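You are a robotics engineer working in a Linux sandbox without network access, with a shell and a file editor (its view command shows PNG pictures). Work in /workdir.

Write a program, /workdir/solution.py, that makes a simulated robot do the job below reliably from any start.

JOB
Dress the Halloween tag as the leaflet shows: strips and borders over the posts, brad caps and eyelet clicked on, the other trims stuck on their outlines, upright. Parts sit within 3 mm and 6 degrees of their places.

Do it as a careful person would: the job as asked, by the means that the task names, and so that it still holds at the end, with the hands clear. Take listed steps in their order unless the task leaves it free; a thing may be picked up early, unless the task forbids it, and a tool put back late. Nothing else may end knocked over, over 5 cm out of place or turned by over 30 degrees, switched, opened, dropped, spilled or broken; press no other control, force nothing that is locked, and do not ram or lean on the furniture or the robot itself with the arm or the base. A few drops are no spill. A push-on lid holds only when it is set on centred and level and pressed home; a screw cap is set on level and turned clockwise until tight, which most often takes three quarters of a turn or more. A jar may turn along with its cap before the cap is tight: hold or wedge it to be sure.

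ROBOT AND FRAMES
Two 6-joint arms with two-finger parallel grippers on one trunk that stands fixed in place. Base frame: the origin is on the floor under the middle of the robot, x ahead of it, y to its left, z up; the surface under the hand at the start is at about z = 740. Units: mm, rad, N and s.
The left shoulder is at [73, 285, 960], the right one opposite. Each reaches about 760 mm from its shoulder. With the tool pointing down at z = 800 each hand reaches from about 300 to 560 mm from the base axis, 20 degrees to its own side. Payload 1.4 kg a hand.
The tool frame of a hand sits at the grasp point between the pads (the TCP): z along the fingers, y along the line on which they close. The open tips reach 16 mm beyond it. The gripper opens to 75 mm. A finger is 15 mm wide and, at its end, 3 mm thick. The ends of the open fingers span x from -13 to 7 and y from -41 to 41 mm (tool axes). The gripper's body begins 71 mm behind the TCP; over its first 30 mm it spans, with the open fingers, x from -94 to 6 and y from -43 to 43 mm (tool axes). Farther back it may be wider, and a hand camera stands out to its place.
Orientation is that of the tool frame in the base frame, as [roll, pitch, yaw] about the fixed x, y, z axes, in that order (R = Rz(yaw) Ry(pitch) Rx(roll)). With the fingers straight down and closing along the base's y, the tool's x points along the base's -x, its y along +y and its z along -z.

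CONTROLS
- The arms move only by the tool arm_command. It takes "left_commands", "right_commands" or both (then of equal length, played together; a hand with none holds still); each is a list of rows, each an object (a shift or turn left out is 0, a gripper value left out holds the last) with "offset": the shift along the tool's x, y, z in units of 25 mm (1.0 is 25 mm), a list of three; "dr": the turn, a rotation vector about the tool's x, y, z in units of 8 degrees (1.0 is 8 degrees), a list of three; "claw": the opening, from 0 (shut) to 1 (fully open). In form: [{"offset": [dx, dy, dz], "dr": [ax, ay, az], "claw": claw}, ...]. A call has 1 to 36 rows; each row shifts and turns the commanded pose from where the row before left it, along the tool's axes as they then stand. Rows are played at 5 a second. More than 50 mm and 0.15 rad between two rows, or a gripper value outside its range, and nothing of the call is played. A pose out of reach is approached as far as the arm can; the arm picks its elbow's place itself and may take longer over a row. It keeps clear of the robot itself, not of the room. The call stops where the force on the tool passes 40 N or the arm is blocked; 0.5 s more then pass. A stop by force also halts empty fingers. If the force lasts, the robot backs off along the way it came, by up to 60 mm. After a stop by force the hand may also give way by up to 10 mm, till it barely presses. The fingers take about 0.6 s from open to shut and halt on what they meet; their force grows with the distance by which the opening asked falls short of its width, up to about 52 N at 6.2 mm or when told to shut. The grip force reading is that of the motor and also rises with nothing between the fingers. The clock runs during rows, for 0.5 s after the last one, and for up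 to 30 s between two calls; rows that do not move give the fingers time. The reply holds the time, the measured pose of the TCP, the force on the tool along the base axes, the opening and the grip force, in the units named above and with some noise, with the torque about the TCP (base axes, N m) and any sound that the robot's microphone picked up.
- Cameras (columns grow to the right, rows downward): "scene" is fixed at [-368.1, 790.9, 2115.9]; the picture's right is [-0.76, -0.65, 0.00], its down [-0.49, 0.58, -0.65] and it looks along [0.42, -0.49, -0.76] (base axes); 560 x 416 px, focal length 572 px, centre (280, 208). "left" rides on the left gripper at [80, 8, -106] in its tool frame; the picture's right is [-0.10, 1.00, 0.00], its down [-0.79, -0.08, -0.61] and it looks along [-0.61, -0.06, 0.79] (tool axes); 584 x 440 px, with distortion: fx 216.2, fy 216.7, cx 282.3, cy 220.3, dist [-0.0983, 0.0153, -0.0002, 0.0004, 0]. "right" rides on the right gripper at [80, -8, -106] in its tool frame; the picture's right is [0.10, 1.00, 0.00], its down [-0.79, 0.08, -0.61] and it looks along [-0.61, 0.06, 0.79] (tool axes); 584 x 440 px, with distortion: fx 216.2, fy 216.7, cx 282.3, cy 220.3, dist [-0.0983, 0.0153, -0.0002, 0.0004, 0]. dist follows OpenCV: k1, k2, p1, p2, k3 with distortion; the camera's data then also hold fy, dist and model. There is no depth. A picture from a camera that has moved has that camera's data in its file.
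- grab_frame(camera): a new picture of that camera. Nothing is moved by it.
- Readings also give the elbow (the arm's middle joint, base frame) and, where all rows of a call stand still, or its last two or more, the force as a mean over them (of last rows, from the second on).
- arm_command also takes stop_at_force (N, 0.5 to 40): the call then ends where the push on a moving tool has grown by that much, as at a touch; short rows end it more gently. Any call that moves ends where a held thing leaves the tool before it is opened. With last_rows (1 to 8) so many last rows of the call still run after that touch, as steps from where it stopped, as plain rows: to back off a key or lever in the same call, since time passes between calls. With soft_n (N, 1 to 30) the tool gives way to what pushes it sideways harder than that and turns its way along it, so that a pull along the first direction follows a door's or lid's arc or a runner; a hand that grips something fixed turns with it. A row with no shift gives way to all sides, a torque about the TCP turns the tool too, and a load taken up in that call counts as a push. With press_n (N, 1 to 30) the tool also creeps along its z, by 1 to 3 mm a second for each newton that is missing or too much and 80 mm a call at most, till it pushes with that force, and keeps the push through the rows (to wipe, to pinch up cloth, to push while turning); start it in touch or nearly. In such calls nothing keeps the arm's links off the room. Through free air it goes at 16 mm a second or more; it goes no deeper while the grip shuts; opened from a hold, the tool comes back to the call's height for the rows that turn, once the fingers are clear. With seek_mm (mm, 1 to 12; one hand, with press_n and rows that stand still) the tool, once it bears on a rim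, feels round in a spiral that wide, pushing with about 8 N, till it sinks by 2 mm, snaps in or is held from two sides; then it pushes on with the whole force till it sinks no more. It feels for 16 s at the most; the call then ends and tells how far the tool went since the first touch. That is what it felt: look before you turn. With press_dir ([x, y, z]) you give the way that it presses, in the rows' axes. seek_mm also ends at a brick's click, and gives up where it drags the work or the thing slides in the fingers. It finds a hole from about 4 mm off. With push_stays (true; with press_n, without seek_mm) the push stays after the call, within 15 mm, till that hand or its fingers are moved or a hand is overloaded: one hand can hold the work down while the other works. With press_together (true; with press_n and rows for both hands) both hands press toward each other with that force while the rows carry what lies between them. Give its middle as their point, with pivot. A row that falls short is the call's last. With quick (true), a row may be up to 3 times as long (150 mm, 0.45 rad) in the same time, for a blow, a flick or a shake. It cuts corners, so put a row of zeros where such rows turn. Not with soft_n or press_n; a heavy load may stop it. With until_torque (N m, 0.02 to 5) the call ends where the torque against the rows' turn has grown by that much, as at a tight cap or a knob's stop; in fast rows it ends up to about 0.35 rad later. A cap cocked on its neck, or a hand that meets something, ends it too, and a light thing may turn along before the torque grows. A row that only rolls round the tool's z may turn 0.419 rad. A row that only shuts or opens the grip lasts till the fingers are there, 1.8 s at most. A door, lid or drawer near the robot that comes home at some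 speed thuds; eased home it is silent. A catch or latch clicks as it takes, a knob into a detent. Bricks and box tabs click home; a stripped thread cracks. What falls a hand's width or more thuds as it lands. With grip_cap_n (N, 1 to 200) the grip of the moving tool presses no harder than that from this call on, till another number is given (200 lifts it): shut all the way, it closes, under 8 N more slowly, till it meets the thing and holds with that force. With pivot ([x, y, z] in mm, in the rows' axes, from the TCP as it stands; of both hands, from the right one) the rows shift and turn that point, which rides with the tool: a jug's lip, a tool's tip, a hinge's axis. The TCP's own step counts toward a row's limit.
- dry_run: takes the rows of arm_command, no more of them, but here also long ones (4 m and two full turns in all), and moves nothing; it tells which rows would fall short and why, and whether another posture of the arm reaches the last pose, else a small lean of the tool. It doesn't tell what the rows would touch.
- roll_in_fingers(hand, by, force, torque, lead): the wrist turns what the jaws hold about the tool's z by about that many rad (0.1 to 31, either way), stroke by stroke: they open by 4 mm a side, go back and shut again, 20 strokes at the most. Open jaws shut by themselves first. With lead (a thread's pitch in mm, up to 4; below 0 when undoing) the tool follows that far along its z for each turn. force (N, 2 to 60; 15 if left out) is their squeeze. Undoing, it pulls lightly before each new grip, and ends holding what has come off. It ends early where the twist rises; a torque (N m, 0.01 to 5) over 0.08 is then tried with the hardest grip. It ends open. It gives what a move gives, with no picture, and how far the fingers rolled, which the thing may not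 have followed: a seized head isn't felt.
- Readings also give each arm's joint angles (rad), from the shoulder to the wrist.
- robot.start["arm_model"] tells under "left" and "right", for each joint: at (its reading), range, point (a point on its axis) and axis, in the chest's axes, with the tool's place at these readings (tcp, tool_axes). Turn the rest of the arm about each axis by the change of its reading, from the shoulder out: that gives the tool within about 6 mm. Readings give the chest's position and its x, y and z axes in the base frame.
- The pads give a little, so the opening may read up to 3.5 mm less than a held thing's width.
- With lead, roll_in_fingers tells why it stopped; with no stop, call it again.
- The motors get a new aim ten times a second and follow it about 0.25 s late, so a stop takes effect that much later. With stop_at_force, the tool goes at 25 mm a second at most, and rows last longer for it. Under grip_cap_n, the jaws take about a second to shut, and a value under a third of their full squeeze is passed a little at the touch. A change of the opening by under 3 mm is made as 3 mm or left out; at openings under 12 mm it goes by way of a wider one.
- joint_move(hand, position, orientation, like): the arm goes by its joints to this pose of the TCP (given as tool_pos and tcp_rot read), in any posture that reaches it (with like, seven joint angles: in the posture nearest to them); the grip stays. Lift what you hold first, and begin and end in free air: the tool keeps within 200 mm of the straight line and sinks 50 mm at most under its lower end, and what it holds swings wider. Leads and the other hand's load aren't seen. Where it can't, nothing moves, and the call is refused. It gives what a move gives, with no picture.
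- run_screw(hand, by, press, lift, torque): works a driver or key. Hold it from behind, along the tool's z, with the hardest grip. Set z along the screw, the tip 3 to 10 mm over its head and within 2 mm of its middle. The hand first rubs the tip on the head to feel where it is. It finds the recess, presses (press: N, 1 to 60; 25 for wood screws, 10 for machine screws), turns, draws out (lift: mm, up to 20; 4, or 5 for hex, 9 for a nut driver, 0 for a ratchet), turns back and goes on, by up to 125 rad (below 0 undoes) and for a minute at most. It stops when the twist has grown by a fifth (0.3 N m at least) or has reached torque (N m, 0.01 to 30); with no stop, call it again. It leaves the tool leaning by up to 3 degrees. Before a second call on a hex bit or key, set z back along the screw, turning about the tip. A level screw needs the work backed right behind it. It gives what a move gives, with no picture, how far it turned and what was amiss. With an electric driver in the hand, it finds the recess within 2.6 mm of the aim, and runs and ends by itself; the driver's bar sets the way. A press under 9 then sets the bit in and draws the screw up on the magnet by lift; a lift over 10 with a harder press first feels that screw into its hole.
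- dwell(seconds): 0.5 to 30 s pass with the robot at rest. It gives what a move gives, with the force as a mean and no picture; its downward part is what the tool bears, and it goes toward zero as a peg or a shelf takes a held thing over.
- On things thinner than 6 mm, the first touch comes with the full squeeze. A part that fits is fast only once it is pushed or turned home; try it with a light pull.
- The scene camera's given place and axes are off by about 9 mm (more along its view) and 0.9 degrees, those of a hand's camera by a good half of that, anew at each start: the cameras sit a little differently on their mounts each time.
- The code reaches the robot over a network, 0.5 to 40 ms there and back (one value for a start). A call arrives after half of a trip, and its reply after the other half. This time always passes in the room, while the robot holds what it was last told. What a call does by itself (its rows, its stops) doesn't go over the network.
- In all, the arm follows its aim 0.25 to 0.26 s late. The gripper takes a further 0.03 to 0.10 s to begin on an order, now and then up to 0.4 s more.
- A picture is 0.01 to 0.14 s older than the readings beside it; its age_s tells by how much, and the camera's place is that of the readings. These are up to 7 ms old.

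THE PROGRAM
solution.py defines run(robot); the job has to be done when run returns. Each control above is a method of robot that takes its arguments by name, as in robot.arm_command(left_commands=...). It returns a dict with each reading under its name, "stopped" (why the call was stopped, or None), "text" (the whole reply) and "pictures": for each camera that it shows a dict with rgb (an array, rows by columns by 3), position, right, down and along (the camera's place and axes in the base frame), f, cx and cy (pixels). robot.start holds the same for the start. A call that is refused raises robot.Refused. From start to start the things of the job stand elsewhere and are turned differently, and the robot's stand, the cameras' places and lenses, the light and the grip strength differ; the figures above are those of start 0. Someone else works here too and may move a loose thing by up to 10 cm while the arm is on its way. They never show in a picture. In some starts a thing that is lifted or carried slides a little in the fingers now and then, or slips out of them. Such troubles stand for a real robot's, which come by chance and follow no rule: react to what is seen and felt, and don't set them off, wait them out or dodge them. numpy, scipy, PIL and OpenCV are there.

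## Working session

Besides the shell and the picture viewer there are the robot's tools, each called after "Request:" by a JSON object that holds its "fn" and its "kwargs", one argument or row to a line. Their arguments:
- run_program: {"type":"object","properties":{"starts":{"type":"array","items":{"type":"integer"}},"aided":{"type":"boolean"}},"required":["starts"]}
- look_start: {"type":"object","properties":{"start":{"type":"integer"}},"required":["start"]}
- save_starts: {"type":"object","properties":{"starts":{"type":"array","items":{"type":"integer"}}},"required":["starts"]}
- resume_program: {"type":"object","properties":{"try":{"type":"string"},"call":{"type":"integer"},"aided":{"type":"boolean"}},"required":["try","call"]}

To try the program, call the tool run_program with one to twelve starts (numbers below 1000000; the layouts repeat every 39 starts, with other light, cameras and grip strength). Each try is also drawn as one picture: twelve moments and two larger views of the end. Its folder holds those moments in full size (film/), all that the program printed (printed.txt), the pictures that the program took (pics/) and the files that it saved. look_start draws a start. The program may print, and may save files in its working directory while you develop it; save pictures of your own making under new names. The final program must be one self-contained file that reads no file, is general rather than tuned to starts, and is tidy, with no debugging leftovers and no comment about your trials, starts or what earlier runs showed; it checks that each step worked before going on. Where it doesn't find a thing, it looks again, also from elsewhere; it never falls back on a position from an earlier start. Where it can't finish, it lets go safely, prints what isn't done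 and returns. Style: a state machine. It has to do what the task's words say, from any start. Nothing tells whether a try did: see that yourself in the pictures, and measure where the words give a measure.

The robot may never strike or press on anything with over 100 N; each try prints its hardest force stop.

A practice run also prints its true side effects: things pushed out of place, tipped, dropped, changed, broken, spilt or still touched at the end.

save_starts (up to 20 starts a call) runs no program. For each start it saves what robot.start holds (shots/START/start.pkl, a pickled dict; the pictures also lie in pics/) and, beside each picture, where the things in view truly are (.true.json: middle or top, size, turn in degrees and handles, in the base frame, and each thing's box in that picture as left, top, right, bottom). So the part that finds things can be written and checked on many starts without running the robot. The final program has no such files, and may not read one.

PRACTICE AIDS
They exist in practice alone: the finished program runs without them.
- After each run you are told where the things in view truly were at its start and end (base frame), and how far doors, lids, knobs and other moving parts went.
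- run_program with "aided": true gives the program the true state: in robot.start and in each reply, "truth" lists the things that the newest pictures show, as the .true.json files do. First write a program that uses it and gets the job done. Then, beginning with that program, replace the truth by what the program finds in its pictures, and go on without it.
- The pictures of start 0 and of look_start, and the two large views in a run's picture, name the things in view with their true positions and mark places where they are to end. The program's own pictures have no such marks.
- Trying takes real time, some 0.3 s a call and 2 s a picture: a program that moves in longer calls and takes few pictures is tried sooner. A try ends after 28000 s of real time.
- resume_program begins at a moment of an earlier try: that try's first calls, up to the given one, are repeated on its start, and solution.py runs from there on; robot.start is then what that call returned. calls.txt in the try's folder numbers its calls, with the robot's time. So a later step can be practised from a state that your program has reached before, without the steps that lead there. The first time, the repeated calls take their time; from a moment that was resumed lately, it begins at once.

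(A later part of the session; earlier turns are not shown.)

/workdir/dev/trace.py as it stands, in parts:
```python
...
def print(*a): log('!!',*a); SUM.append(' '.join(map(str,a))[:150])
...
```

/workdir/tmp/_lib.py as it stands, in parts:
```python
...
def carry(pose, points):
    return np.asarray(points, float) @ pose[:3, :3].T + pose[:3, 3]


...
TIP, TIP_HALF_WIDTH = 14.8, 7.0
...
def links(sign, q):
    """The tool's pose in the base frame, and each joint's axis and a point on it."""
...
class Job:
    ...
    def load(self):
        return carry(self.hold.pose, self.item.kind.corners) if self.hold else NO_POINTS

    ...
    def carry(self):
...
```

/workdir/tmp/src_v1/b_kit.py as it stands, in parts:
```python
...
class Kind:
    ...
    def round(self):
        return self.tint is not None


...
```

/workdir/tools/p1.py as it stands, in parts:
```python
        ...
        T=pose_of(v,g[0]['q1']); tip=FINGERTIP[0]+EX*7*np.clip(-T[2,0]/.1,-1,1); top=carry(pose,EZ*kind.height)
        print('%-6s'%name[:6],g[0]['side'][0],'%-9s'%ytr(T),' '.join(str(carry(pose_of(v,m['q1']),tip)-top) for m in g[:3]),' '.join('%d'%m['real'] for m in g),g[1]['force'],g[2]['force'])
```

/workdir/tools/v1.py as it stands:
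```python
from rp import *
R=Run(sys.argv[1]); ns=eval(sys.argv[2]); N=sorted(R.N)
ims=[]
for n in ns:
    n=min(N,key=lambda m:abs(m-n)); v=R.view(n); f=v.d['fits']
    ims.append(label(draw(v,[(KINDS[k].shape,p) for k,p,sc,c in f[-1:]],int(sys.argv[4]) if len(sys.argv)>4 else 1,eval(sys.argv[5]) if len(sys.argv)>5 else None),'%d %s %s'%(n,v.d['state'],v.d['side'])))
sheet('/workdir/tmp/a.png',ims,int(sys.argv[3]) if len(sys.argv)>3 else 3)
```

```bash
cd /workdir && awk '/APPROACH poison/{f=1} f' runs/037_start2/trace.txt | cut -c1-200 | head -110
```

```text
[588 t779 r1286 c40] APPROACH poison label right at [  95. -194.   21.] 90/39/0 gap 44 cost 8.5 to GLUE [-20.   20.5   0. ]
   look #593 r tag=0.74/53 d[-0.  -0.4 -0.1] tool [  79.3 -197.9   44.5] 90/22/0
     confirm True poison label [  95.5 -190.1    2.9] lean 0 yaw -0 TRUE-est [-0.5  0.1  0.6] yaw -90 tilt 0
[593 t790 r1295 c41] GRIP 
   look #596 r tag=0.77/106 d[-1.2  1.1 -0.3] tool [  92.6 -193.3   38.7] 90/34/0
     fit poison label 1.00/1.00/79 moved [-0.2 -0.9 -0.2] -> [  95.3 -191.     2.8] lean 0.4 yaw -0.1
     steer 2: [2.4 7.2] -> [1.4 5.3]
     steer 4: [1.5 0.2] -> [3.6 7.7]
   look #605 r tag=0.72/59 d[ 0.5 -0.6 -0. ] tool [  91.3 -195.4   14.1] 89/35/0
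     fit poison label 0.94/0.85/74 moved [-0.2  0.5 -0.2] -> [  95.1 -190.5    2.8] lean 0.3 yaw 0.1
     steer 1: [3.8 7.2] -> [0.8 0.7]
   look #610 r tag=0.68/108 d[ 0.7 -0.2  0.7] tool [  95.8 -195.3   42.2] 89/34/0
     fit poison label 0.83/0.64/57 moved [-0.2  0.5 -0. ] -> [  95.8 -190.2   24.8] lean 1.3 yaw 0.5
     hold True [ 5.5  0.2 17.3] anchors [ 111.4 -190.    24.7   95.6 -174.5   24.5] gap 29.3 TRUE-est [-0.8 -1.9  1.7] yaw -90 tilt 1
[610 t808 r1319 c41] CARRY 
   look #613 r tag=0.80/243 d[-0.   0.   0.1] tool [-20.4  13.7  38.4] 89/35/0
     fit poison label 0.87/0.73/60 moved [ 0.  -0.1 -0.2] -> [-20.3  19.   20.8] lean 0.7 yaw -0.1
     hold True [ 5.7  0.1 17.4] anchors [ -4.7  19.   20.8 -20.3  34.6  20.6] gap 29.3 TRUE-est [-0.7 -1.1  0.7] yaw -90 tilt 0
[613 t813 r1325 c42] LAY goal [-20.   20.5   0. ] 89/36/0 open 37
     steer 4: [2.  1.4] -> [1.5 1.6]
   look #619 r tag=0.79/194 d[-0.2 -0.3 -0.6] tool [-19.6  15.4  21. ] 89/36/-1
     fit poison label 0.93/0.85/64 moved [0. 0. 0.] -> [-19.4  20.9   3.5] lean 0.2 yaw -0.0
     hold True [ 5.7  0.1 17.4] anchors [ -3.8  20.9   3.5 -19.4  36.5   3.4] gap 29.3 TRUE-est [-0.5 -0.9  0. ] yaw -90 tilt 1
     steer 6: [0.7 1.3] -> [0.9 1.1]
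   look #627 r tag=0.78/195 d[-0.3  0.3  0.2] tool [-19.5  14.9  20.6] 89/36/0
     fit poison label 0.93/0.85/64 moved [-0.  0.  0.] -> [-19.7  20.8   3.4] lean 0.3 yaw -0.1
     hold True [ 5.7  0.1 17.4] anchors [ -4.   20.8   3.4 -19.6  36.5   3.5] gap 29.3 TRUE-est [-0.3 -0.8  0.1] yaw -90 tilt 1
[628 t830 r1364 c42] RELEASE 
[632 t835 r1373 c42] CHECK 
   look #637 l tag=0.82/173 d[0.2 0.9 0.3] tool [-55.6  47.1  52.6] -26/5/0
     fit poison label 0.99/0.98/78 moved [ 0.1 -0.6  0. ] -> [-19.9  19.9   0. ] lean 1.6 yaw -1.3
     fault poison label 0.35 TRUE-est [-0.1  0.   0.5] yaw -90 tilt 2
[637 t846 r1384 c42] PRESS 
[645 t863 r1402 c42] CHOOSE ora(-38,-182,0) eye(-41,-367,91) gre(-24,-250,0) pur(27,-282,0) bra(-96,105,90)
[645 t863 r1402 c42] APPROACH venom label right at [  95.  -268.3   21.4] 90/28/0 gap 39 cost 6.5 to GLUE [-20.  -20.5   0. ]
   look #649 r tag=0.76/50 d[0.2 0.4 0.7] tool [  95.6 -266.9   50.1] 90/22/-1
     confirm True venom label [  95.1 -270.7    2.9] lean 0 yaw 0 TRUE-est [-0.1  0.7  0.6] yaw -90 tilt 0
[649 t868 r1409 c43] GRIP 
     steer 0: [1.4 0.9] -> [1.4 0.9]
     steer 3: [2.  2.1] -> [1.  0.6]
   look #655 r tag=0.66/44 d[-0.7  0.4 -0.3] tool [  93.7 -268.5   22.2] 90/28/0
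     fit venom label 0.93/0.85/70 moved [-0.6 -1.1 -0.4] -> [  94.5 -271.8    2.5] lean 0.1 yaw -0.1
     steer 1: [1.9 0.9] -> [0.6 0.7]
   look #660 r tag=None tool [  93.5 -270.2   43.1] 90/28/0
     fit venom label 0.70/0.60/35 moved [-0.   2.1  0.9] -> [  93.4 -269.8   26.3] lean 0.8 yaw -0.1
     hold True [ 7.7  0.  15. ] anchors [ 107.3 -269.9   26.3   93.4 -256.    26.2] gap 23.8 TRUE-est [-0.4 -0.2  0.2] yaw -90 tilt 0
[660 t882 r1426 c43] CARRY 
   look #663 r tag=0.84/211 d[-0.2 -0.7 -0.2] tool [-21.5 -20.7  37.9] 90/29/0
     fit venom label 0.84/0.82/42 moved [-0.  -0.   0.1] -> [-21.6 -20.2  21.2] lean 0.1 yaw 0.1
     hold True [ 7.7  0.1 14.9] anchors [ -7.7 -20.1  21.2 -21.6  -6.3  21.2] gap 23.8 TRUE-est [-0.4 -0.8  0.3] yaw -90 tilt 1
[663 t886 r1432 c43] LAY goal [-20.  -20.5   0. ] 90/29/0 open 32
     steer 4: [0.4 1.6] -> [0.3 0.5]
   look #669 r tag=0.84/165 d[-0.6  0.2 -0.8] tool [-21.7 -20.9  19. ] 90/29/0
     fit venom label 0.76/0.71/39 moved [ 0. -0. -0.] -> [-21.7 -20.5   2.3] lean 0.2 yaw 0.2
     hold True [ 7.7  0.1 14.9] anchors [ -7.9 -20.4   2.3 -21.8  -6.6   2.3] gap 23.8 TRUE-est [-0.3 -0.5  0.2] yaw -89 tilt 1
     steer 2: [1.8 0.1] -> [0.1 0.9]
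   look #673 r tag=0.85/146 d[ 0.5 -0.2  0.6] tool [-21.9 -20.3  17.3] 90/29/0
     fit venom label 0.92/0.90/46 moved [0.  0.  0.1] -> [-21.4 -20.    1.3] lean 0.3 yaw -0.0
     hold True [ 7.6  0.1 14.8] anchors [ -7.5 -20.    1.3 -21.4  -6.1   1.4] gap 23.8 TRUE-est [ 0.4 -1.   0.2] yaw -90 tilt 1
     steer 0: [0.3 0.1] -> [0.3 0.1]
   look #675 r tag=0.80/144 d[0.1 0.5 0.6] tool [-20.4 -20.4  20. ] 90/29/0
     fit venom label 0.66/0.57/33 moved [-0. -0. -0.] -> [-20.5 -20.    3.3] lean 0.2 yaw -0.1
     fit venom label 0.67/0.57/35 moved [-0.1 -0.5  0.3] -> [-20.5 -20.5   3.6] lean 0.6 yaw 0.2
     hold True [ 7.6  0.1 14.8] anchors [ -6.6 -20.1   3.3 -20.5  -6.2   3.3] gap 23.8 TRUE-est [-0.5  0.   0.2] yaw -90 tilt 0
     steer 3: [0.7 1.2] -> [0.6 0.5]
   look #680 r tag=0.84/151 d[ 0.3 -0.6 -0.1] tool [-20.5 -20.2  18.9] 90/28/0
     fit venom label 0.94/0.94/48 moved [ 0. -0. -0.] -> [-20.2 -20.5   2.1] lean 0.2 yaw 0.0
     hold True [ 7.6  0.1 14.8] anchors [ -6.3 -20.5   2.1 -20.2  -6.7   2.1] gap 23.8 TRUE-est [ 0.2 -0.5  0.4] yaw -90 tilt 0
[681 t904 r1464 c44] RELEASE 
   SLOW call 683 57 s for 1.4
   SLOW call 684 90 s for 1.7
   SLOW call 685 81 s for 1.8
[685 t910 r1694 c44] CHECK 
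   look #686 r tag=0.84/186 d[-0.3 -0.8 -0.9] tool [-23.2 -22.9  43.1] 90/28/1
     fit venom label 1.00/1.00/75 moved [-1.4 -0.8 -0.2] -> [-21.4 -21.3  -0.2] lean 1.2 yaw 0.2
     fault venom label 0.54 TRUE-est [ 0.4 -0.6 -0.3] yaw -90 tilt 0
[686 t910 r1701 c44] PRESS 
   SLOW call 687 67 s for 1.6
   SLOW call 688 57 s for 1.3
[690 t916 r1845 c44] CHOOSE 
[690 t916 r1845 c44] APPROACH orange rosette right at [ -39.4 -183.6   15.1] 30/22/0 gap 37 cost 3.1 to GLUE [-59.  28.   0.]
   look #693 r tag=0.86/126 d[-0.3  1.   0.8] tool [ -40.3 -182.4   40. ] 30/22/0
     confirm True orange rosette [ -39.1 -182.9   -5. ] lean 0 yaw -135 TRUE-est [ 1.1 -0.1  0.5] yaw 87 tilt 0
[693 t921 r1850 c45] GRIP 
     steer 0: [1.8 1.2] -> [1.8 1.2]
     steer 0: [0.7 0.1] -> [0.7 0.1]
   look #696 r tag=0.87/109 d[-0.7 -0.1 -0.2] tool [ -41.5 -183.5   15. ] 30/22/0
     fit orange rosette 0.12/0.10/7 moved [-1.5 -1.7 -0.1] -> [ -40.7 -184.6   -5.1] lean 0.1 yaw 30.0
     steer 0: [1.2 0.1] -> [1.2 0.1]
!! Setback in grip: the fingers have not closed on the orange rosette
[697 t928 r1857 c45] RECOVER 
[699 t931 r1861 c45] CHOOSE ora(-39,-182,0) eye(-41,-367,91) gre(-24,-250,0) pur(27,-282,0) bra(-96,105,90)
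[699 t931 r1861 c45] APPROACH orange rosette right at [ -40.6 -182.5   15. ] -15/22/0 gap 37 cost 3.3 to GLUE [-59.  28.   0.]
   look #702 r tag=0.85/99 d[ 0.1 -0.8  0.2] tool [ -42.1 -183.5   37.2] -15/22/0
     confirm False orange rosette [ -39.1 -182.9   -5. ] lean 0 yaw -9 TRUE-est [-44.9 -29.1   0.5] yaw 87 tilt 0
!! The orange rosette is not where it was.
[702 t936 r1867 c45] CHOOSE eye(-41,-367,91) gre(-24,-250,0) pur(27,-282,0) bra(-96,105,90) ora(-85,-211,0)
[702 t936 r1867 c45] APPROACH orange rosette right at [ -87.  -210.9   15.1] -15/22/0 gap 37 cost 2.9 to GLUE [-59.  28.   0.]
   look #705 r tag=0.85/117 d[-0.7 -0.1 -0. ] tool [ -89.1 -210.6   38.1] -15/22/0
     confirm True orange rosette [ -85.9 -211.7   -4.9] lean 0 yaw 151 TRUE-est [ 1.9 -0.3  0.4] yaw 87 tilt 0
[705 t940 r1871 c45] GRIP 
     steer 0: [1.1 0. ] -> [1.1 0. ]
     steer 0: [0.5 0.1] -> [0.5 0.1]
   look #708 r tag=0.63/67 d[-0.4  0.2  0.1] tool [ -88.3 -211.6   15.1] -15/22/0
     fit orange rosette 0.78/0.81/46 moved [ 0.5 -0.8  0.2] -> [ -85.5 -212.5   -4.8] lean 0.8 yaw -15.0
     steer 0: [1.5 0.1] -> [1.5 0.1]
   look #712 r tag=0.83/125 d[-1.3  0.4 -0.3] tool [ -89.6 -211.7   38. ] -15/22/0
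     fit orange rosette 0.84/0.90/37 moved [ 2.1 -0.5  1.2] -> [ -84.6 -213.    19.2] lean 0.5 yaw -14.8
     hold True [ 2.3  0.  19.4] anchors [ -84.6 -213.    19.2] gap 21.6 TRUE-est [ 1.6 -0.   0.3] yaw 88 tilt 0
[712 t950 r1884 c46] CARRY 
```

```bash
cd /workdir && cat > tools/m3.py <<'EOF'
from lib import *
np.set_printoptions(precision=1,suppress=True,linewidth=220,floatmode='fixed',sign=' ')
M=pickle.load(open(glob.glob('/workdir/runs/%s/moves.pkl'%sys.argv[1])[0],'rb'))
for m in M:
    if int(sys.argv[2])<=m['n']+1<=int(sys.argv[3]):
        sign=-1 if m['side']=='left' else 1; P=lambda q:carry(links(sign,q)[0],(0,0,TIP))
        print(m['n']+1,m['state'][:4],len(m['aims']),'q',np.round(m['q1']*100).astype(int),'aim-q0',(m['aims'][-1]-m['q0'])*1e3,'moved',(m['q1']-m['q0'])*1e3,'tip',P(m['q1'])-P(m['q0']),'F',m['force'])
EOF
python tools/m3.py 037_start2 597 607; echo; python tools/m3.py 037_start2 614 632;  echo; python tools/m3.py 037_start2 664 683
```

```text
597 grip 2 q [  24  126   62  107   96 -125] aim-q0 [ -8.0  15.2 -14.7   0.4  -9.0  -7.2] moved [ -5.0   8.9  10.0 -15.2  -6.3  -3.2] tip [ 0.4 -1.7 -6.7] F [2.6, 0.5, -1.3]
598 grip 2 q [  23  123   63  107   95 -124] aim-q0 [ -6.3 -19.6 -20.8  11.2 -13.1  13.9] moved [ -5.8 -23.9   7.5  -8.1  -8.1   6.4] tip [ 4.5 -0.7 11.5] F [2.1, -0.1, 0.0]
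599 grip 2 q [  24  123   66  104   96 -124] aim-q0 [ 7.2 14.1 11.9 -4.4 10.0 -8.7] moved [  4.4   1.4  31.4 -21.5   8.5  -4.0] tip [-3.3  0.2 -9.6] F [2.0, -0.4, 0.4]
600 grip 7 q [  24  126   66  101   96 -124] aim-q0 [  2.4  48.5 -22.2 -13.5   3.2  -3.3] moved [  0.1  26.0  -0.5 -30.8  -0.7   1.5] tip [  2.7   0.8 -12.7] F [-0.6, 0.7, 0.4]
601 grip 2 q [  24  125   67  102   96 -124] aim-q0 [ 0.1 -0.3 -0.6  8.6 -3.8  7.9] moved [-1.6 -4.1 10.9  4.1 -0.9  6.1] tip [-3.1 -1.4 -1.0] F [-1.5, -0.1, -0.6]
602 grip 2 q [  24  125   68  101   96 -124] aim-q0 [  3.8   2.4  -7.5  -5.8  -1.9 -11.0] moved [  0.5  -2.3   6.4 -11.1  -0.2  -7.6] tip [ 1.6  0.6 -0.2] F [-2.1, -0.5, -0.5]
603 grip 2 q [  24  125   68  100   96 -124] aim-q0 [ 2.1 -0.1 -7.9  4.4 -5.6  3.9] moved [ 0.6  0.1  4.1 -4.2  0.0  1.3] tip [-0.3  0.3 -1.1] F [2.3, 0.6, 0.1]
604 grip 2 q [  24  124   72   98   96 -123] aim-q0 [  0.0  -3.8 -11.3   7.7  -9.4   7.7] moved [  0.2  -8.9  39.4 -26.7   0.1  10.1] tip [-3.1 -0.5 -5.5] F [0.2, 0.0, 0.0]
606 grip 2 q [  24  124   70   99   95 -123] aim-q0 [ -4.0 -13.2 -22.7   8.6 -14.9   6.6] moved [ -3.0  -3.6 -14.9   5.2  -6.5   7.7] tip [ 3.4  0.3  6.5] F [2.4, 0.4, -1.1]
607 grip 3 q [  23  123   71   98   95 -123] aim-q0 [-1.0 -9.5 -7.8  3.4 -8.4 -1.1] moved [-1.2 -7.1 10.5 -9.5 -2.5 -0.5] tip [ 0.9 -0.1  1.3] F [-1.2, -0.5, -0.4]

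614 lay 9 q [ 69 107 106  52 108 -72] aim-q0 [ -1.1  35.8  37.4 -70.3 -12.7   0.8] moved [ -1.3  27.4  23.2 -62.3  -3.1  -0.6] tip [  2.1   1.4 -17.3] F [-0.3, 0.2, 1.2]
615 lay 2 q [ 69 107 107  52 108 -72] aim-q0 [ 3.9 -0.8  7.0  2.6 -1.6  3.2] moved [ 1.8 -1.6  1.5  0.2 -0.1 -0.2] tip [-0.9  0.6  0.4] F [0.7, -0.1, 0.1]
616 lay 2 q [ 69 107 107  52 108 -72] aim-q0 [ 1.5  1.8  8.4 -0.2  2.6 -1.5] moved [ 0.6 -0.0 -0.3  0.3  1.5 -1.1] tip [ 0.0  0.1 -0.0] F [2.3, 0.9, 0.8]
617 lay 2 q [ 69 107 107  52 108 -72] aim-q0 [ 1.3  2.0  9.8  0.0  2.1 -0.0] moved [ 0.0  0.5  0.3 -0.8  0.0  0.0] tip [-0.0 -0.0 -0.3] F [0.4, 1.2, 1.4]
618 lay 2 q [ 69 107 107  52 108 -72] aim-q0 [ 1.1  0.8  9.5  1.7  1.1  2.1] moved [-0.9 -0.6  0.8 -0.7  0.5  1.1] tip [ 0.4 -0.4  0.1] F [0.5, 0.5, 1.8]
620 lay 2 q [ 69 107 107  52 108 -72] aim-q0 [ 1.7  2.0  8.8 -0.8  2.7 -3.7] moved [-0.3  0.2  2.0 -3.1  1.8 -0.2] tip [ 0.4 -0.3 -0.6] F [-0.5, -0.3, 1.0]
621 lay 2 q [ 69 107 106  53 108 -72] aim-q0 [ 2.6 -0.2  6.1  2.8 -1.4  1.4] moved [ 0.6  1.9 -7.1  9.6 -1.4 -1.6] tip [-0.7  0.2  0.5] F [0.4, -0.2, 0.1]
622 lay 2 q [ 69 107 106  52 108 -72] aim-q0 [ 1.9  1.9  8.6 -4.7  3.6 -4.4] moved [ 0.0  0.2  1.0 -3.1  0.4  0.1] tip [ 0.3  0.2 -0.2] F [0.7, -0.1, 0.4]
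623 lay 2 q [ 69 107 106  52 108 -72] aim-q0 [ 1.5  0.3  7.6 -0.5  1.6 -0.4] moved [ 0.3  0.4 -0.7  1.0  0.8 -0.0] tip [-0.1 -0.0 -0.1] F [-0.7, -0.9, 0.6]
624 lay 2 q [ 69 107 106  52 108 -73] aim-q0 [ 1.2  0.1  7.1 -0.9  1.3 -0.4] moved [-0.7 -0.4 -0.7  1.0 -1.5 -1.3] tip [ 0.2 -0.1  0.4] F [1.7, 1.4, 2.0]
625 lay 2 q [ 69 107 106  52 108 -72] aim-q0 [ 2.5  1.8  9.2 -2.6  3.3 -1.3] moved [ 1.4  0.3  0.4 -1.0  1.8  2.0] tip [-0.4  0.4 -0.3] F [0.5, 1.0, 2.3]
626 lay 7 q [ 69 107 107  51 108 -72] aim-q0 [ -2.8   7.2  20.3 -20.7 -11.4   0.6] moved [ -4.5  -3.0  11.5 -13.8  -6.8   3.7] tip [ 0.9 -0.9 -0.5] F [0.8, -0.1, 2.7]
628 lay 9 q [ 69 106 108  50 107 -72] aim-q0 [ 0.0  0.0  0.0  0.0  0.0  0.0] moved [ -0.8  -4.3  10.5 -11.8   1.9   0.9] tip [ 0.7 -0.4 -0.1] F [-2.3, -1.0, 1.2]
629 rele 1 q [ 69 106 109  50 107 -72] aim-q0 [ 0.0  0.0  0.0  0.0  0.0  0.0] moved [-0.9 -1.1  0.7 -0.6  1.1 -0.2] tip [ 0.6 -0.4  0.4] F [0.4, -0.7, 0.8]
630 rele 3 q [ 69 106 109  50 107 -72] aim-q0 [ 0.9  1.1 -0.7  0.6 -1.1  0.2] moved [-0.6 -0.3  1.1 -0.8 -3.1 -0.5] tip [-0.2  0.0  0.0] F [0.4, -0.3, 1.0]
631 rele 6 q [ 69 105 108  52 107 -72] aim-q0 [  0.6 -34.4 -14.3  33.6   0.2  -0.8] moved [  0.5 -12.0  -6.7  25.1  -0.4  -1.9] tip [-1.4 -0.7  6.7] F [-0.2, 0.9, -0.8]
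632 rele 6 q [ 69 102 107  57 107 -72] aim-q0 [  0.3 -47.7 -30.5  62.7   0.1  -1.0] moved [ -0.2 -31.1 -13.8  49.4  -0.0   0.8] tip [-1.4 -1.3 17.5] F [0.2, 0.2, -0.5]

664 lay 9 q [ 67 105 106  66 114 -81] aim-q0 [ -2.3  44.6  15.1 -46.4   1.0   0.1] moved [ -2.5  31.8  10.7 -41.4   0.4  -0.6] tip [  1.8  -0.4 -17.6] F [-0.2, 0.0, 0.8]
665 lay 2 q [ 67 106 106  67 114 -82] aim-q0 [ 2.4  2.9  7.9 -6.5  3.5 -8.1] moved [ 0.6  2.2  1.2  6.3  1.5 -9.3] tip [-1.5 -1.4 -2.0] F [-1.3, -1.9, 0.8]
666 lay 2 q [ 67 105 106  66 114 -82] aim-q0 [  2.7  -0.3  -1.0 -10.2   1.1  -2.6] moved [ 1.6 -4.1  1.0 -8.0 -0.2  1.7] tip [ 1.2  2.2  2.4] F [0.3, 0.1, 0.2]
667 lay 2 q [ 67 106 107  65 114 -82] aim-q0 [-0.1  5.0  8.9 -7.1  5.7 -4.2] moved [ 0.6  2.7 11.8 -9.7  1.4 -0.6] tip [-1.5 -1.2 -4.4] F [-0.5, -0.1, 1.2]
668 lay 2 q [ 67 105 107  66 114 -81] aim-q0 [ -3.3  -9.0 -12.0   4.7  -3.4  10.0] moved [-1.9 -1.5 -8.1  6.4 -1.4  6.5] tip [ 1.3  0.2  2.9] F [0.3, -0.1, -0.6]
670 lay 2 q [ 66 105 107  65 114 -81] aim-q0 [-2.4  0.5 -1.1 -7.5  5.4 -8.4] moved [-1.9  3.2  0.1 -7.0  1.4 -2.0] tip [ 1.8 -0.3 -1.3] F [-1.0, -0.5, 0.1]
671 lay 2 q [ 66 105 107  65 114 -81] aim-q0 [-0.4 -8.0 -8.2  6.2 -3.3  8.1] moved [-0.0 -0.7  0.1 -0.7 -0.3  6.5] tip [-0.1  0.2  0.4] F [1.8, 0.7, -0.6]
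672 lay 5 q [ 67 105 107  65 114 -81] aim-q0 [  1.6  16.8 -11.0   3.9   5.4  -6.2] moved [ 3.4  2.1 -0.9  2.5  3.8 -1.2] tip [-1.3  0.4 -1.1] F [-2.3, -2.1, -0.2]
674 lay 2 q [ 67 106 105  67 115 -81] aim-q0 [ -3.5  15.1 -23.8  20.2   9.7  -8.3] moved [ -2.4   7.8 -22.5  19.4   3.0  -2.4] tip [ 2.1 -0.7  1.3] F [-2.8, -1.8, 0.2]
676 lay 2 q [ 67 106 105  66 115 -81] aim-q0 [ -0.7   1.1   4.4  -4.7   4.9 -10.1] moved [ 1.7  1.7 -2.9 -5.2  5.8 -0.3] tip [ 1.6  1.1  0.0] F [1.1, 0.8, -0.3]
677 lay 2 q [ 67 106 105  67 115 -81] aim-q0 [-2.4 -2.9  6.9  7.4 -0.5  1.6] moved [-2.0  0.4 -2.0 10.4 -0.8 -1.0] tip [-0.9 -2.0 -0.2] F [-0.1, -1.2, 0.1]
678 lay 2 q [ 67 106 105  67 115 -81] aim-q0 [ 2.4  0.7  7.5 -7.3  0.8 -8.8] moved [ 1.0  2.1 -1.4 -2.0 -1.5 -4.6] tip [ 0.1  0.9 -0.5] F [-0.2, -0.8, 0.7]
679 lay 6 q [ 67 106 105  67 115 -81] aim-q0 [ -0.7   2.1  19.0 -18.8   0.1   5.1] moved [ 0.1 -0.3  3.5 -4.1  0.7  2.1] tip [-0.1 -0.1 -0.7] F [0.4, 0.0, -0.3]
681 lay 9 q [ 67 106 106  66 115 -81] aim-q0 [ 0.0  0.0  0.0  0.0  0.0  0.0] moved [-0.9 -0.4  7.6 -6.0 -0.0 -1.4] tip [-0.3 -0.9 -1.7] F [2.3, 2.0, -0.9]
682 rele 1 q [ 67 106 106  66 115 -81] aim-q0 [ 0.0  0.0  0.0  0.0  0.0  0.0] moved [-0.4  0.6  0.8 -1.3 -0.1 -0.4] tip [ 0.1 -0.2 -0.5] F [1.1, 0.7, 0.2]
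683 rele 3 q [ 67 106 106  66 115 -81] aim-q0 [ 0.4 -0.6 -0.8  1.3  0.1  0.4] moved [ 0.3 -0.5 -0.2  2.5 -0.2  0.4] tip [-0.5 -0.1  0.2] F [2.7, 0.7, 0.8]
```

```bash
cd /workdir/tools && sed -n '505,560p' ../runs/037_start8/trace.txt | cut -c1-170 | grep -v steer; python v1.py 037_start8 "[530,536,539,560]" 2 3 "(150,60,420,260)"
```

```text
[539 t677 r1618 c31] PRESS 
   SLOW call 541 108 s for 3.4
[545 t688 r1834 c31] CHOOSE 
[545 t688 r1834 c31] APPROACH orange rosette right at [  38.  -150.8   14.7] 15/16/0 gap 37 cost 2.4 to GLUE [-59.  28.   0.]
   look #548 r tag=0.78/135 d[0.3 1.  1. ] tool [  36.7 -149.8   36.5] 15/16/0
     confirm True orange rosette [  38.2 -151.1   -5. ] lean 0 yaw -172 TRUE-est [-0.2  0.1  0.5] yaw -139 tilt 0
[548 t694 r1965 c32] GRIP 
   SLOW call 550 117 s for 2.3
   look #552 r tag=0.75/98 d[ 0.2 -0.2 -0. ] tool [  37.7 -151.    14.6] 15/16/0
     fit orange rosette 0.85/0.86/52 moved [ 0.1 -0.   0. ] -> [  38.3 -151.2   -5. ] lean 0.4 yaw 15.0
   SLOW call 553 111 s for 2.2
   SLOW call 554 80 s for 1.5
   SLOW call 555 71 s for 1.5
   look #556 r tag=0.73/148 d[-0.3 -0.1 -0.8] tool [  37.8 -151.2   35.8] 15/16/0
     fit orange rosette 0.87/0.91/41 moved [0.5 0.  0.5] -> [  38.7 -151.1   16.7] lean 0.4 yaw 14.9
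     hold True [ 4.3 -0.1 18.7] anchors [  38.7 -151.1   16.7] gap 22.0 TRUE-est [-0.7  0.   0.8] yaw -139 tilt 0
[556 t703 r2442 c32] CARRY 
   SLOW call 558 165 s for 4.7
   look #559 r tag=0.87/171 d[ 0.8 -0.7  0.5] tool [-59.8  24.3  39.2] 45/16/0
     fit orange rosette 0.87/0.92/41 moved [-0.1 -0.2 -0.1] -> [-59.3  24.7  20. ] lean 0.2 yaw 44.6
     hold True [ 4.5 -0.1 18.7] anchors [-59.3  24.7  20. ] gap 22.0 TRUE-est [-0.7 -0.7  0.5] yaw -110 tilt 0
[559 t708 r2633 c33] LAY goal [-59.  28.   0.] 45/16/0 open 30
   SLOW call 560 90 s for 2.3
```

View /workdir/tmp/a.png

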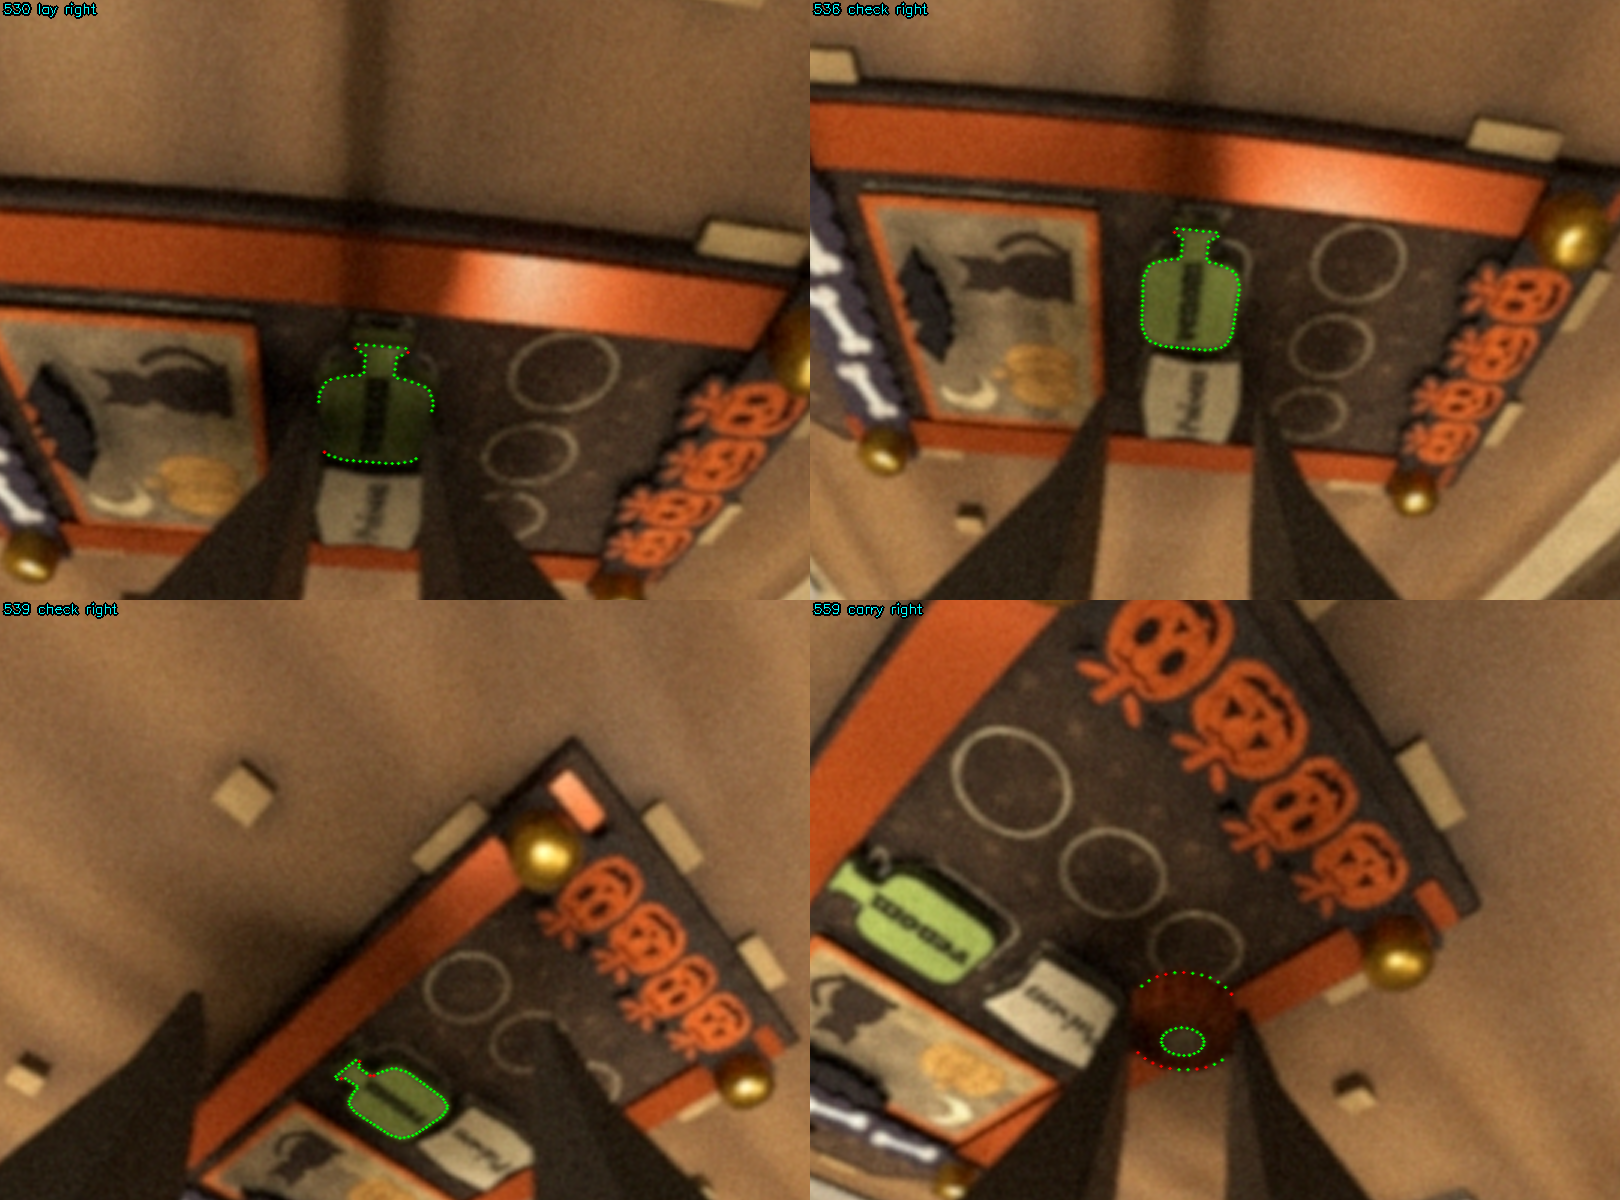

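```bash
cd /workdir && sed -i "s/,g\[1\]\['force'\],g\[2\]\['force'\])/,[m['gap'] for m in g])/" tools/p1.py && python tools/p1.py 037 | grep -v "0.0, 0.0, 0.0\]"
```

```text
== 037_start1
cat pi l -90/28/1  [-1.3  1.0  6.0] [ 0.0 -0.7 -0.7] [-1.6 -1.0  0.2] 29 39 4 1 [75.2, 54.0, 0.8, 0.4]
== 037_start10
== 037_start13
bat    l 0/23/0    [ 0.4 -2.1  6.9] [-1.0  0.5  0.3] [-1.4  0.6 -0.2] 54 51 16 1 [42.2, 24.1, 0.9, 0.9]
== 037_start2
bat    l 1/15/-2   [ 1.4 -1.8  8.4] [-0.3 -0.7 -0.3] [-0.2 -0.4 -0.5] 1 2 4 2 [42.2, 21.4, 0.0, 0.0]
poison r 88/36/-1  [ 2.3 -1.6  4.3] [ 1.7 -0.3  0.4] [ 0.9 -0.8 -0.1] 1 1 3 3 [37.4, 13.4, 0.0, 0.0]
venom  r 90/28/0   [-0.0 -0.3  4.1] [ 0.0 -0.1  0.2] [-1.1 -0.7 -0.5] 67 56 17 2 [31.7, 10.8, 0.0, 0.0]
== 037_start21
cat pi r 90/28/0   [-0.2 -0.1  5.5] [-0.1 -0.3  0.1] [-0.2 -0.8 -0.1] 43 29 13 1 [57.4, 24.3, 0.8, 0.8]
poison r 90/1/0    [-1.3 -0.7  8.8] [-0.4 -0.2 -0.1] [ 0.5 -1.4  0.7] 45 28 3 2 [37.2, 10.6, 0.0, 0.0]
orange r 45/1/0    [-0.3  0.6  6.7] [-1.1 -0.3  0.1] [-1.3  0.2  0.3] 48 38 3 3 [30.0, 8.0, 0.0, 0.0]
purple r 75/0/0    [ 0.6  1.1  7.5] [ 0.2  0.4 -0.1] [-0.2  0.4  0.4] 55 57 6 3 [30.0, 8.4, 0.4, 0.4]
== 037_start22
cat pi l -90/7/0   [-1.2 -0.5  7.0] [-0.7  0.8 -1.1] [-1.3  1.1 -1.5] 50 33 7 2 [57.1, 24.1, 0.8, 0.8]
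bat    l 0/17/0    [ 0.8 -1.1  7.9] [-1.0  0.0 -1.3] [-1.9  0.5 -1.4] 37 36 8 2 [42.2, 19.7, 0.0, 0.0]
poison r 91/1/1    [-1.4 -1.1  4.3] [-0.3 -0.9 -0.0] [ 0.2 -1.4 -0.3] 44 34 8 2 [37.4, 5.9, 0.0, 0.0]
orange r 45/0/0    [-1.1 -1.8  4.2] [-1.8 -1.1 -0.0] [-1.5 -2.2  0.2] 39 26 4 2 [29.8, 12.0, 0.0, 0.0]
purple r 74/0/0    [-0.4 -0.5  6.1] [ 0.6  0.2  1.0] [ 1.0 -0.2  0.6] 45 43 10 2 [30.2, 8.6, 0.0, 0.0]
== 037_start3
bat    l 1/25/0    [-1.2  0.4  3.1] [-0.6 -0.4 -2.6] [-0.6 -0.6 -2.3] 55 30 4 2 [42.2, 19.0, 0.0, 0.0]
== 037_start30
cat pi l 90/0/-1   [ 1.3 -1.1  6.3] [ 0.6  1.2 -1.3] [-0.8  1.0  0.1] 2 1 3 1 [57.4, 24.4, 0.0, 0.0]
bat    l 1/27/-1   [ 0.8  0.7  5.1] [-0.8 -1.4 -1.2] [-0.3 -1.5 -0.7] 35 22 4 2 [42.2, 24.4, 0.0, 0.0]
poison r 90/29/0   [-0.8 -2.1  3.9] [ 0.4 -0.4  1.3] [ 0.5 -2.6  0.9] 53 32 9 1 [37.4, 10.7, 0.0, 0.0]
== 037_start37
cat pi l -90/27/0  [-3.8  0.8 -0.1] [-0.5 -0.8 -0.7] [-0.4 -1.5 -0.1] 47 1 4 2 [75.1, 23.9, 0.0, 0.0]
bat    l 1/30/0    [-0.3 -0.1  6.4] [-0.0 -0.4 -0.8] [-0.8 -0.4 -3.2] 49 31 4 1 [75.1, 48.1, 23.9, 0.0]
poison l -90/16/-1 [ 0.9  1.3  7.8] [ 0.9  0.5  1.5] [ 1.9  1.1  0.7] 56 65 18 2 [75.1, 54.0, 27.0, 0.0]
== 037_start5
cat pi l 90/0/0    [-0.6  0.3  7.0] [ 0.3  0.8  0.1] [ 1.0  0.6  1.6] 34 35 9 2 [57.5, 35.4, 8.8, 0.0]
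poison l -90/16/-2 [-1.3  0.9  5.9] [-2.4  2.2 -0.9] [-2.5  2.3 -0.4] 52 38 4 3 [37.4, 13.3, 0.0, 0.0]
orange r 45/19/0   [ 0.6 -1.2  3.9] [ 1.0  1.0  0.7] [-0.2  0.5  0.7] 111 54 7 3 [30.3, 1.0, 1.0, 1.0]
== 037_start8
cat pi l 90/-7/-1  [ 1.1 -0.1  7.5] [-0.1  0.5 -0.6] [ 0.3  0.7 -0.1] 1 2 4 2 [57.2, 24.5, 0.0, 0.0]
bat    l 0/30/-1   [ 0.5 -0.9  9.7] [ 0.5  0.5 -0.0] [ 1.6  1.5 -0.7] 42 49 3 2 [74.9, 55.4, 22.3, 0.0]
poison r 90/28/0   [-0.3  0.1  6.9] [-1.8 -2.2 -0.4] [-2.0 -2.0 -0.1] 1 2 4 2 [37.4, 11.5, 0.0, 0.0]
venom  r 90/16/0   [-0.7 -1.6  4.1] [ 0.4  0.6 -3.3] [ 0.3  0.6 -3.1] 65 30 4 2 [74.5, 41.8, 23.4, 23.4]
== 037_start9
cat pi r 89/46/1   [-0.9  0.5 -0.7] [ 0.7 -0.8 -0.2] [ 1.4 -0.6  3.3] 73 3 3 1 [75.0, 31.3, 0.0, 0.0]
bat    r -1/34/-1  [-2.2 -1.8  2.3] [-1.2 -1.9 -6.3] [ 1.5 -2.6 -5.4] 53 43 4 2 [75.0, 54.0, 34.2, 34.2]
```

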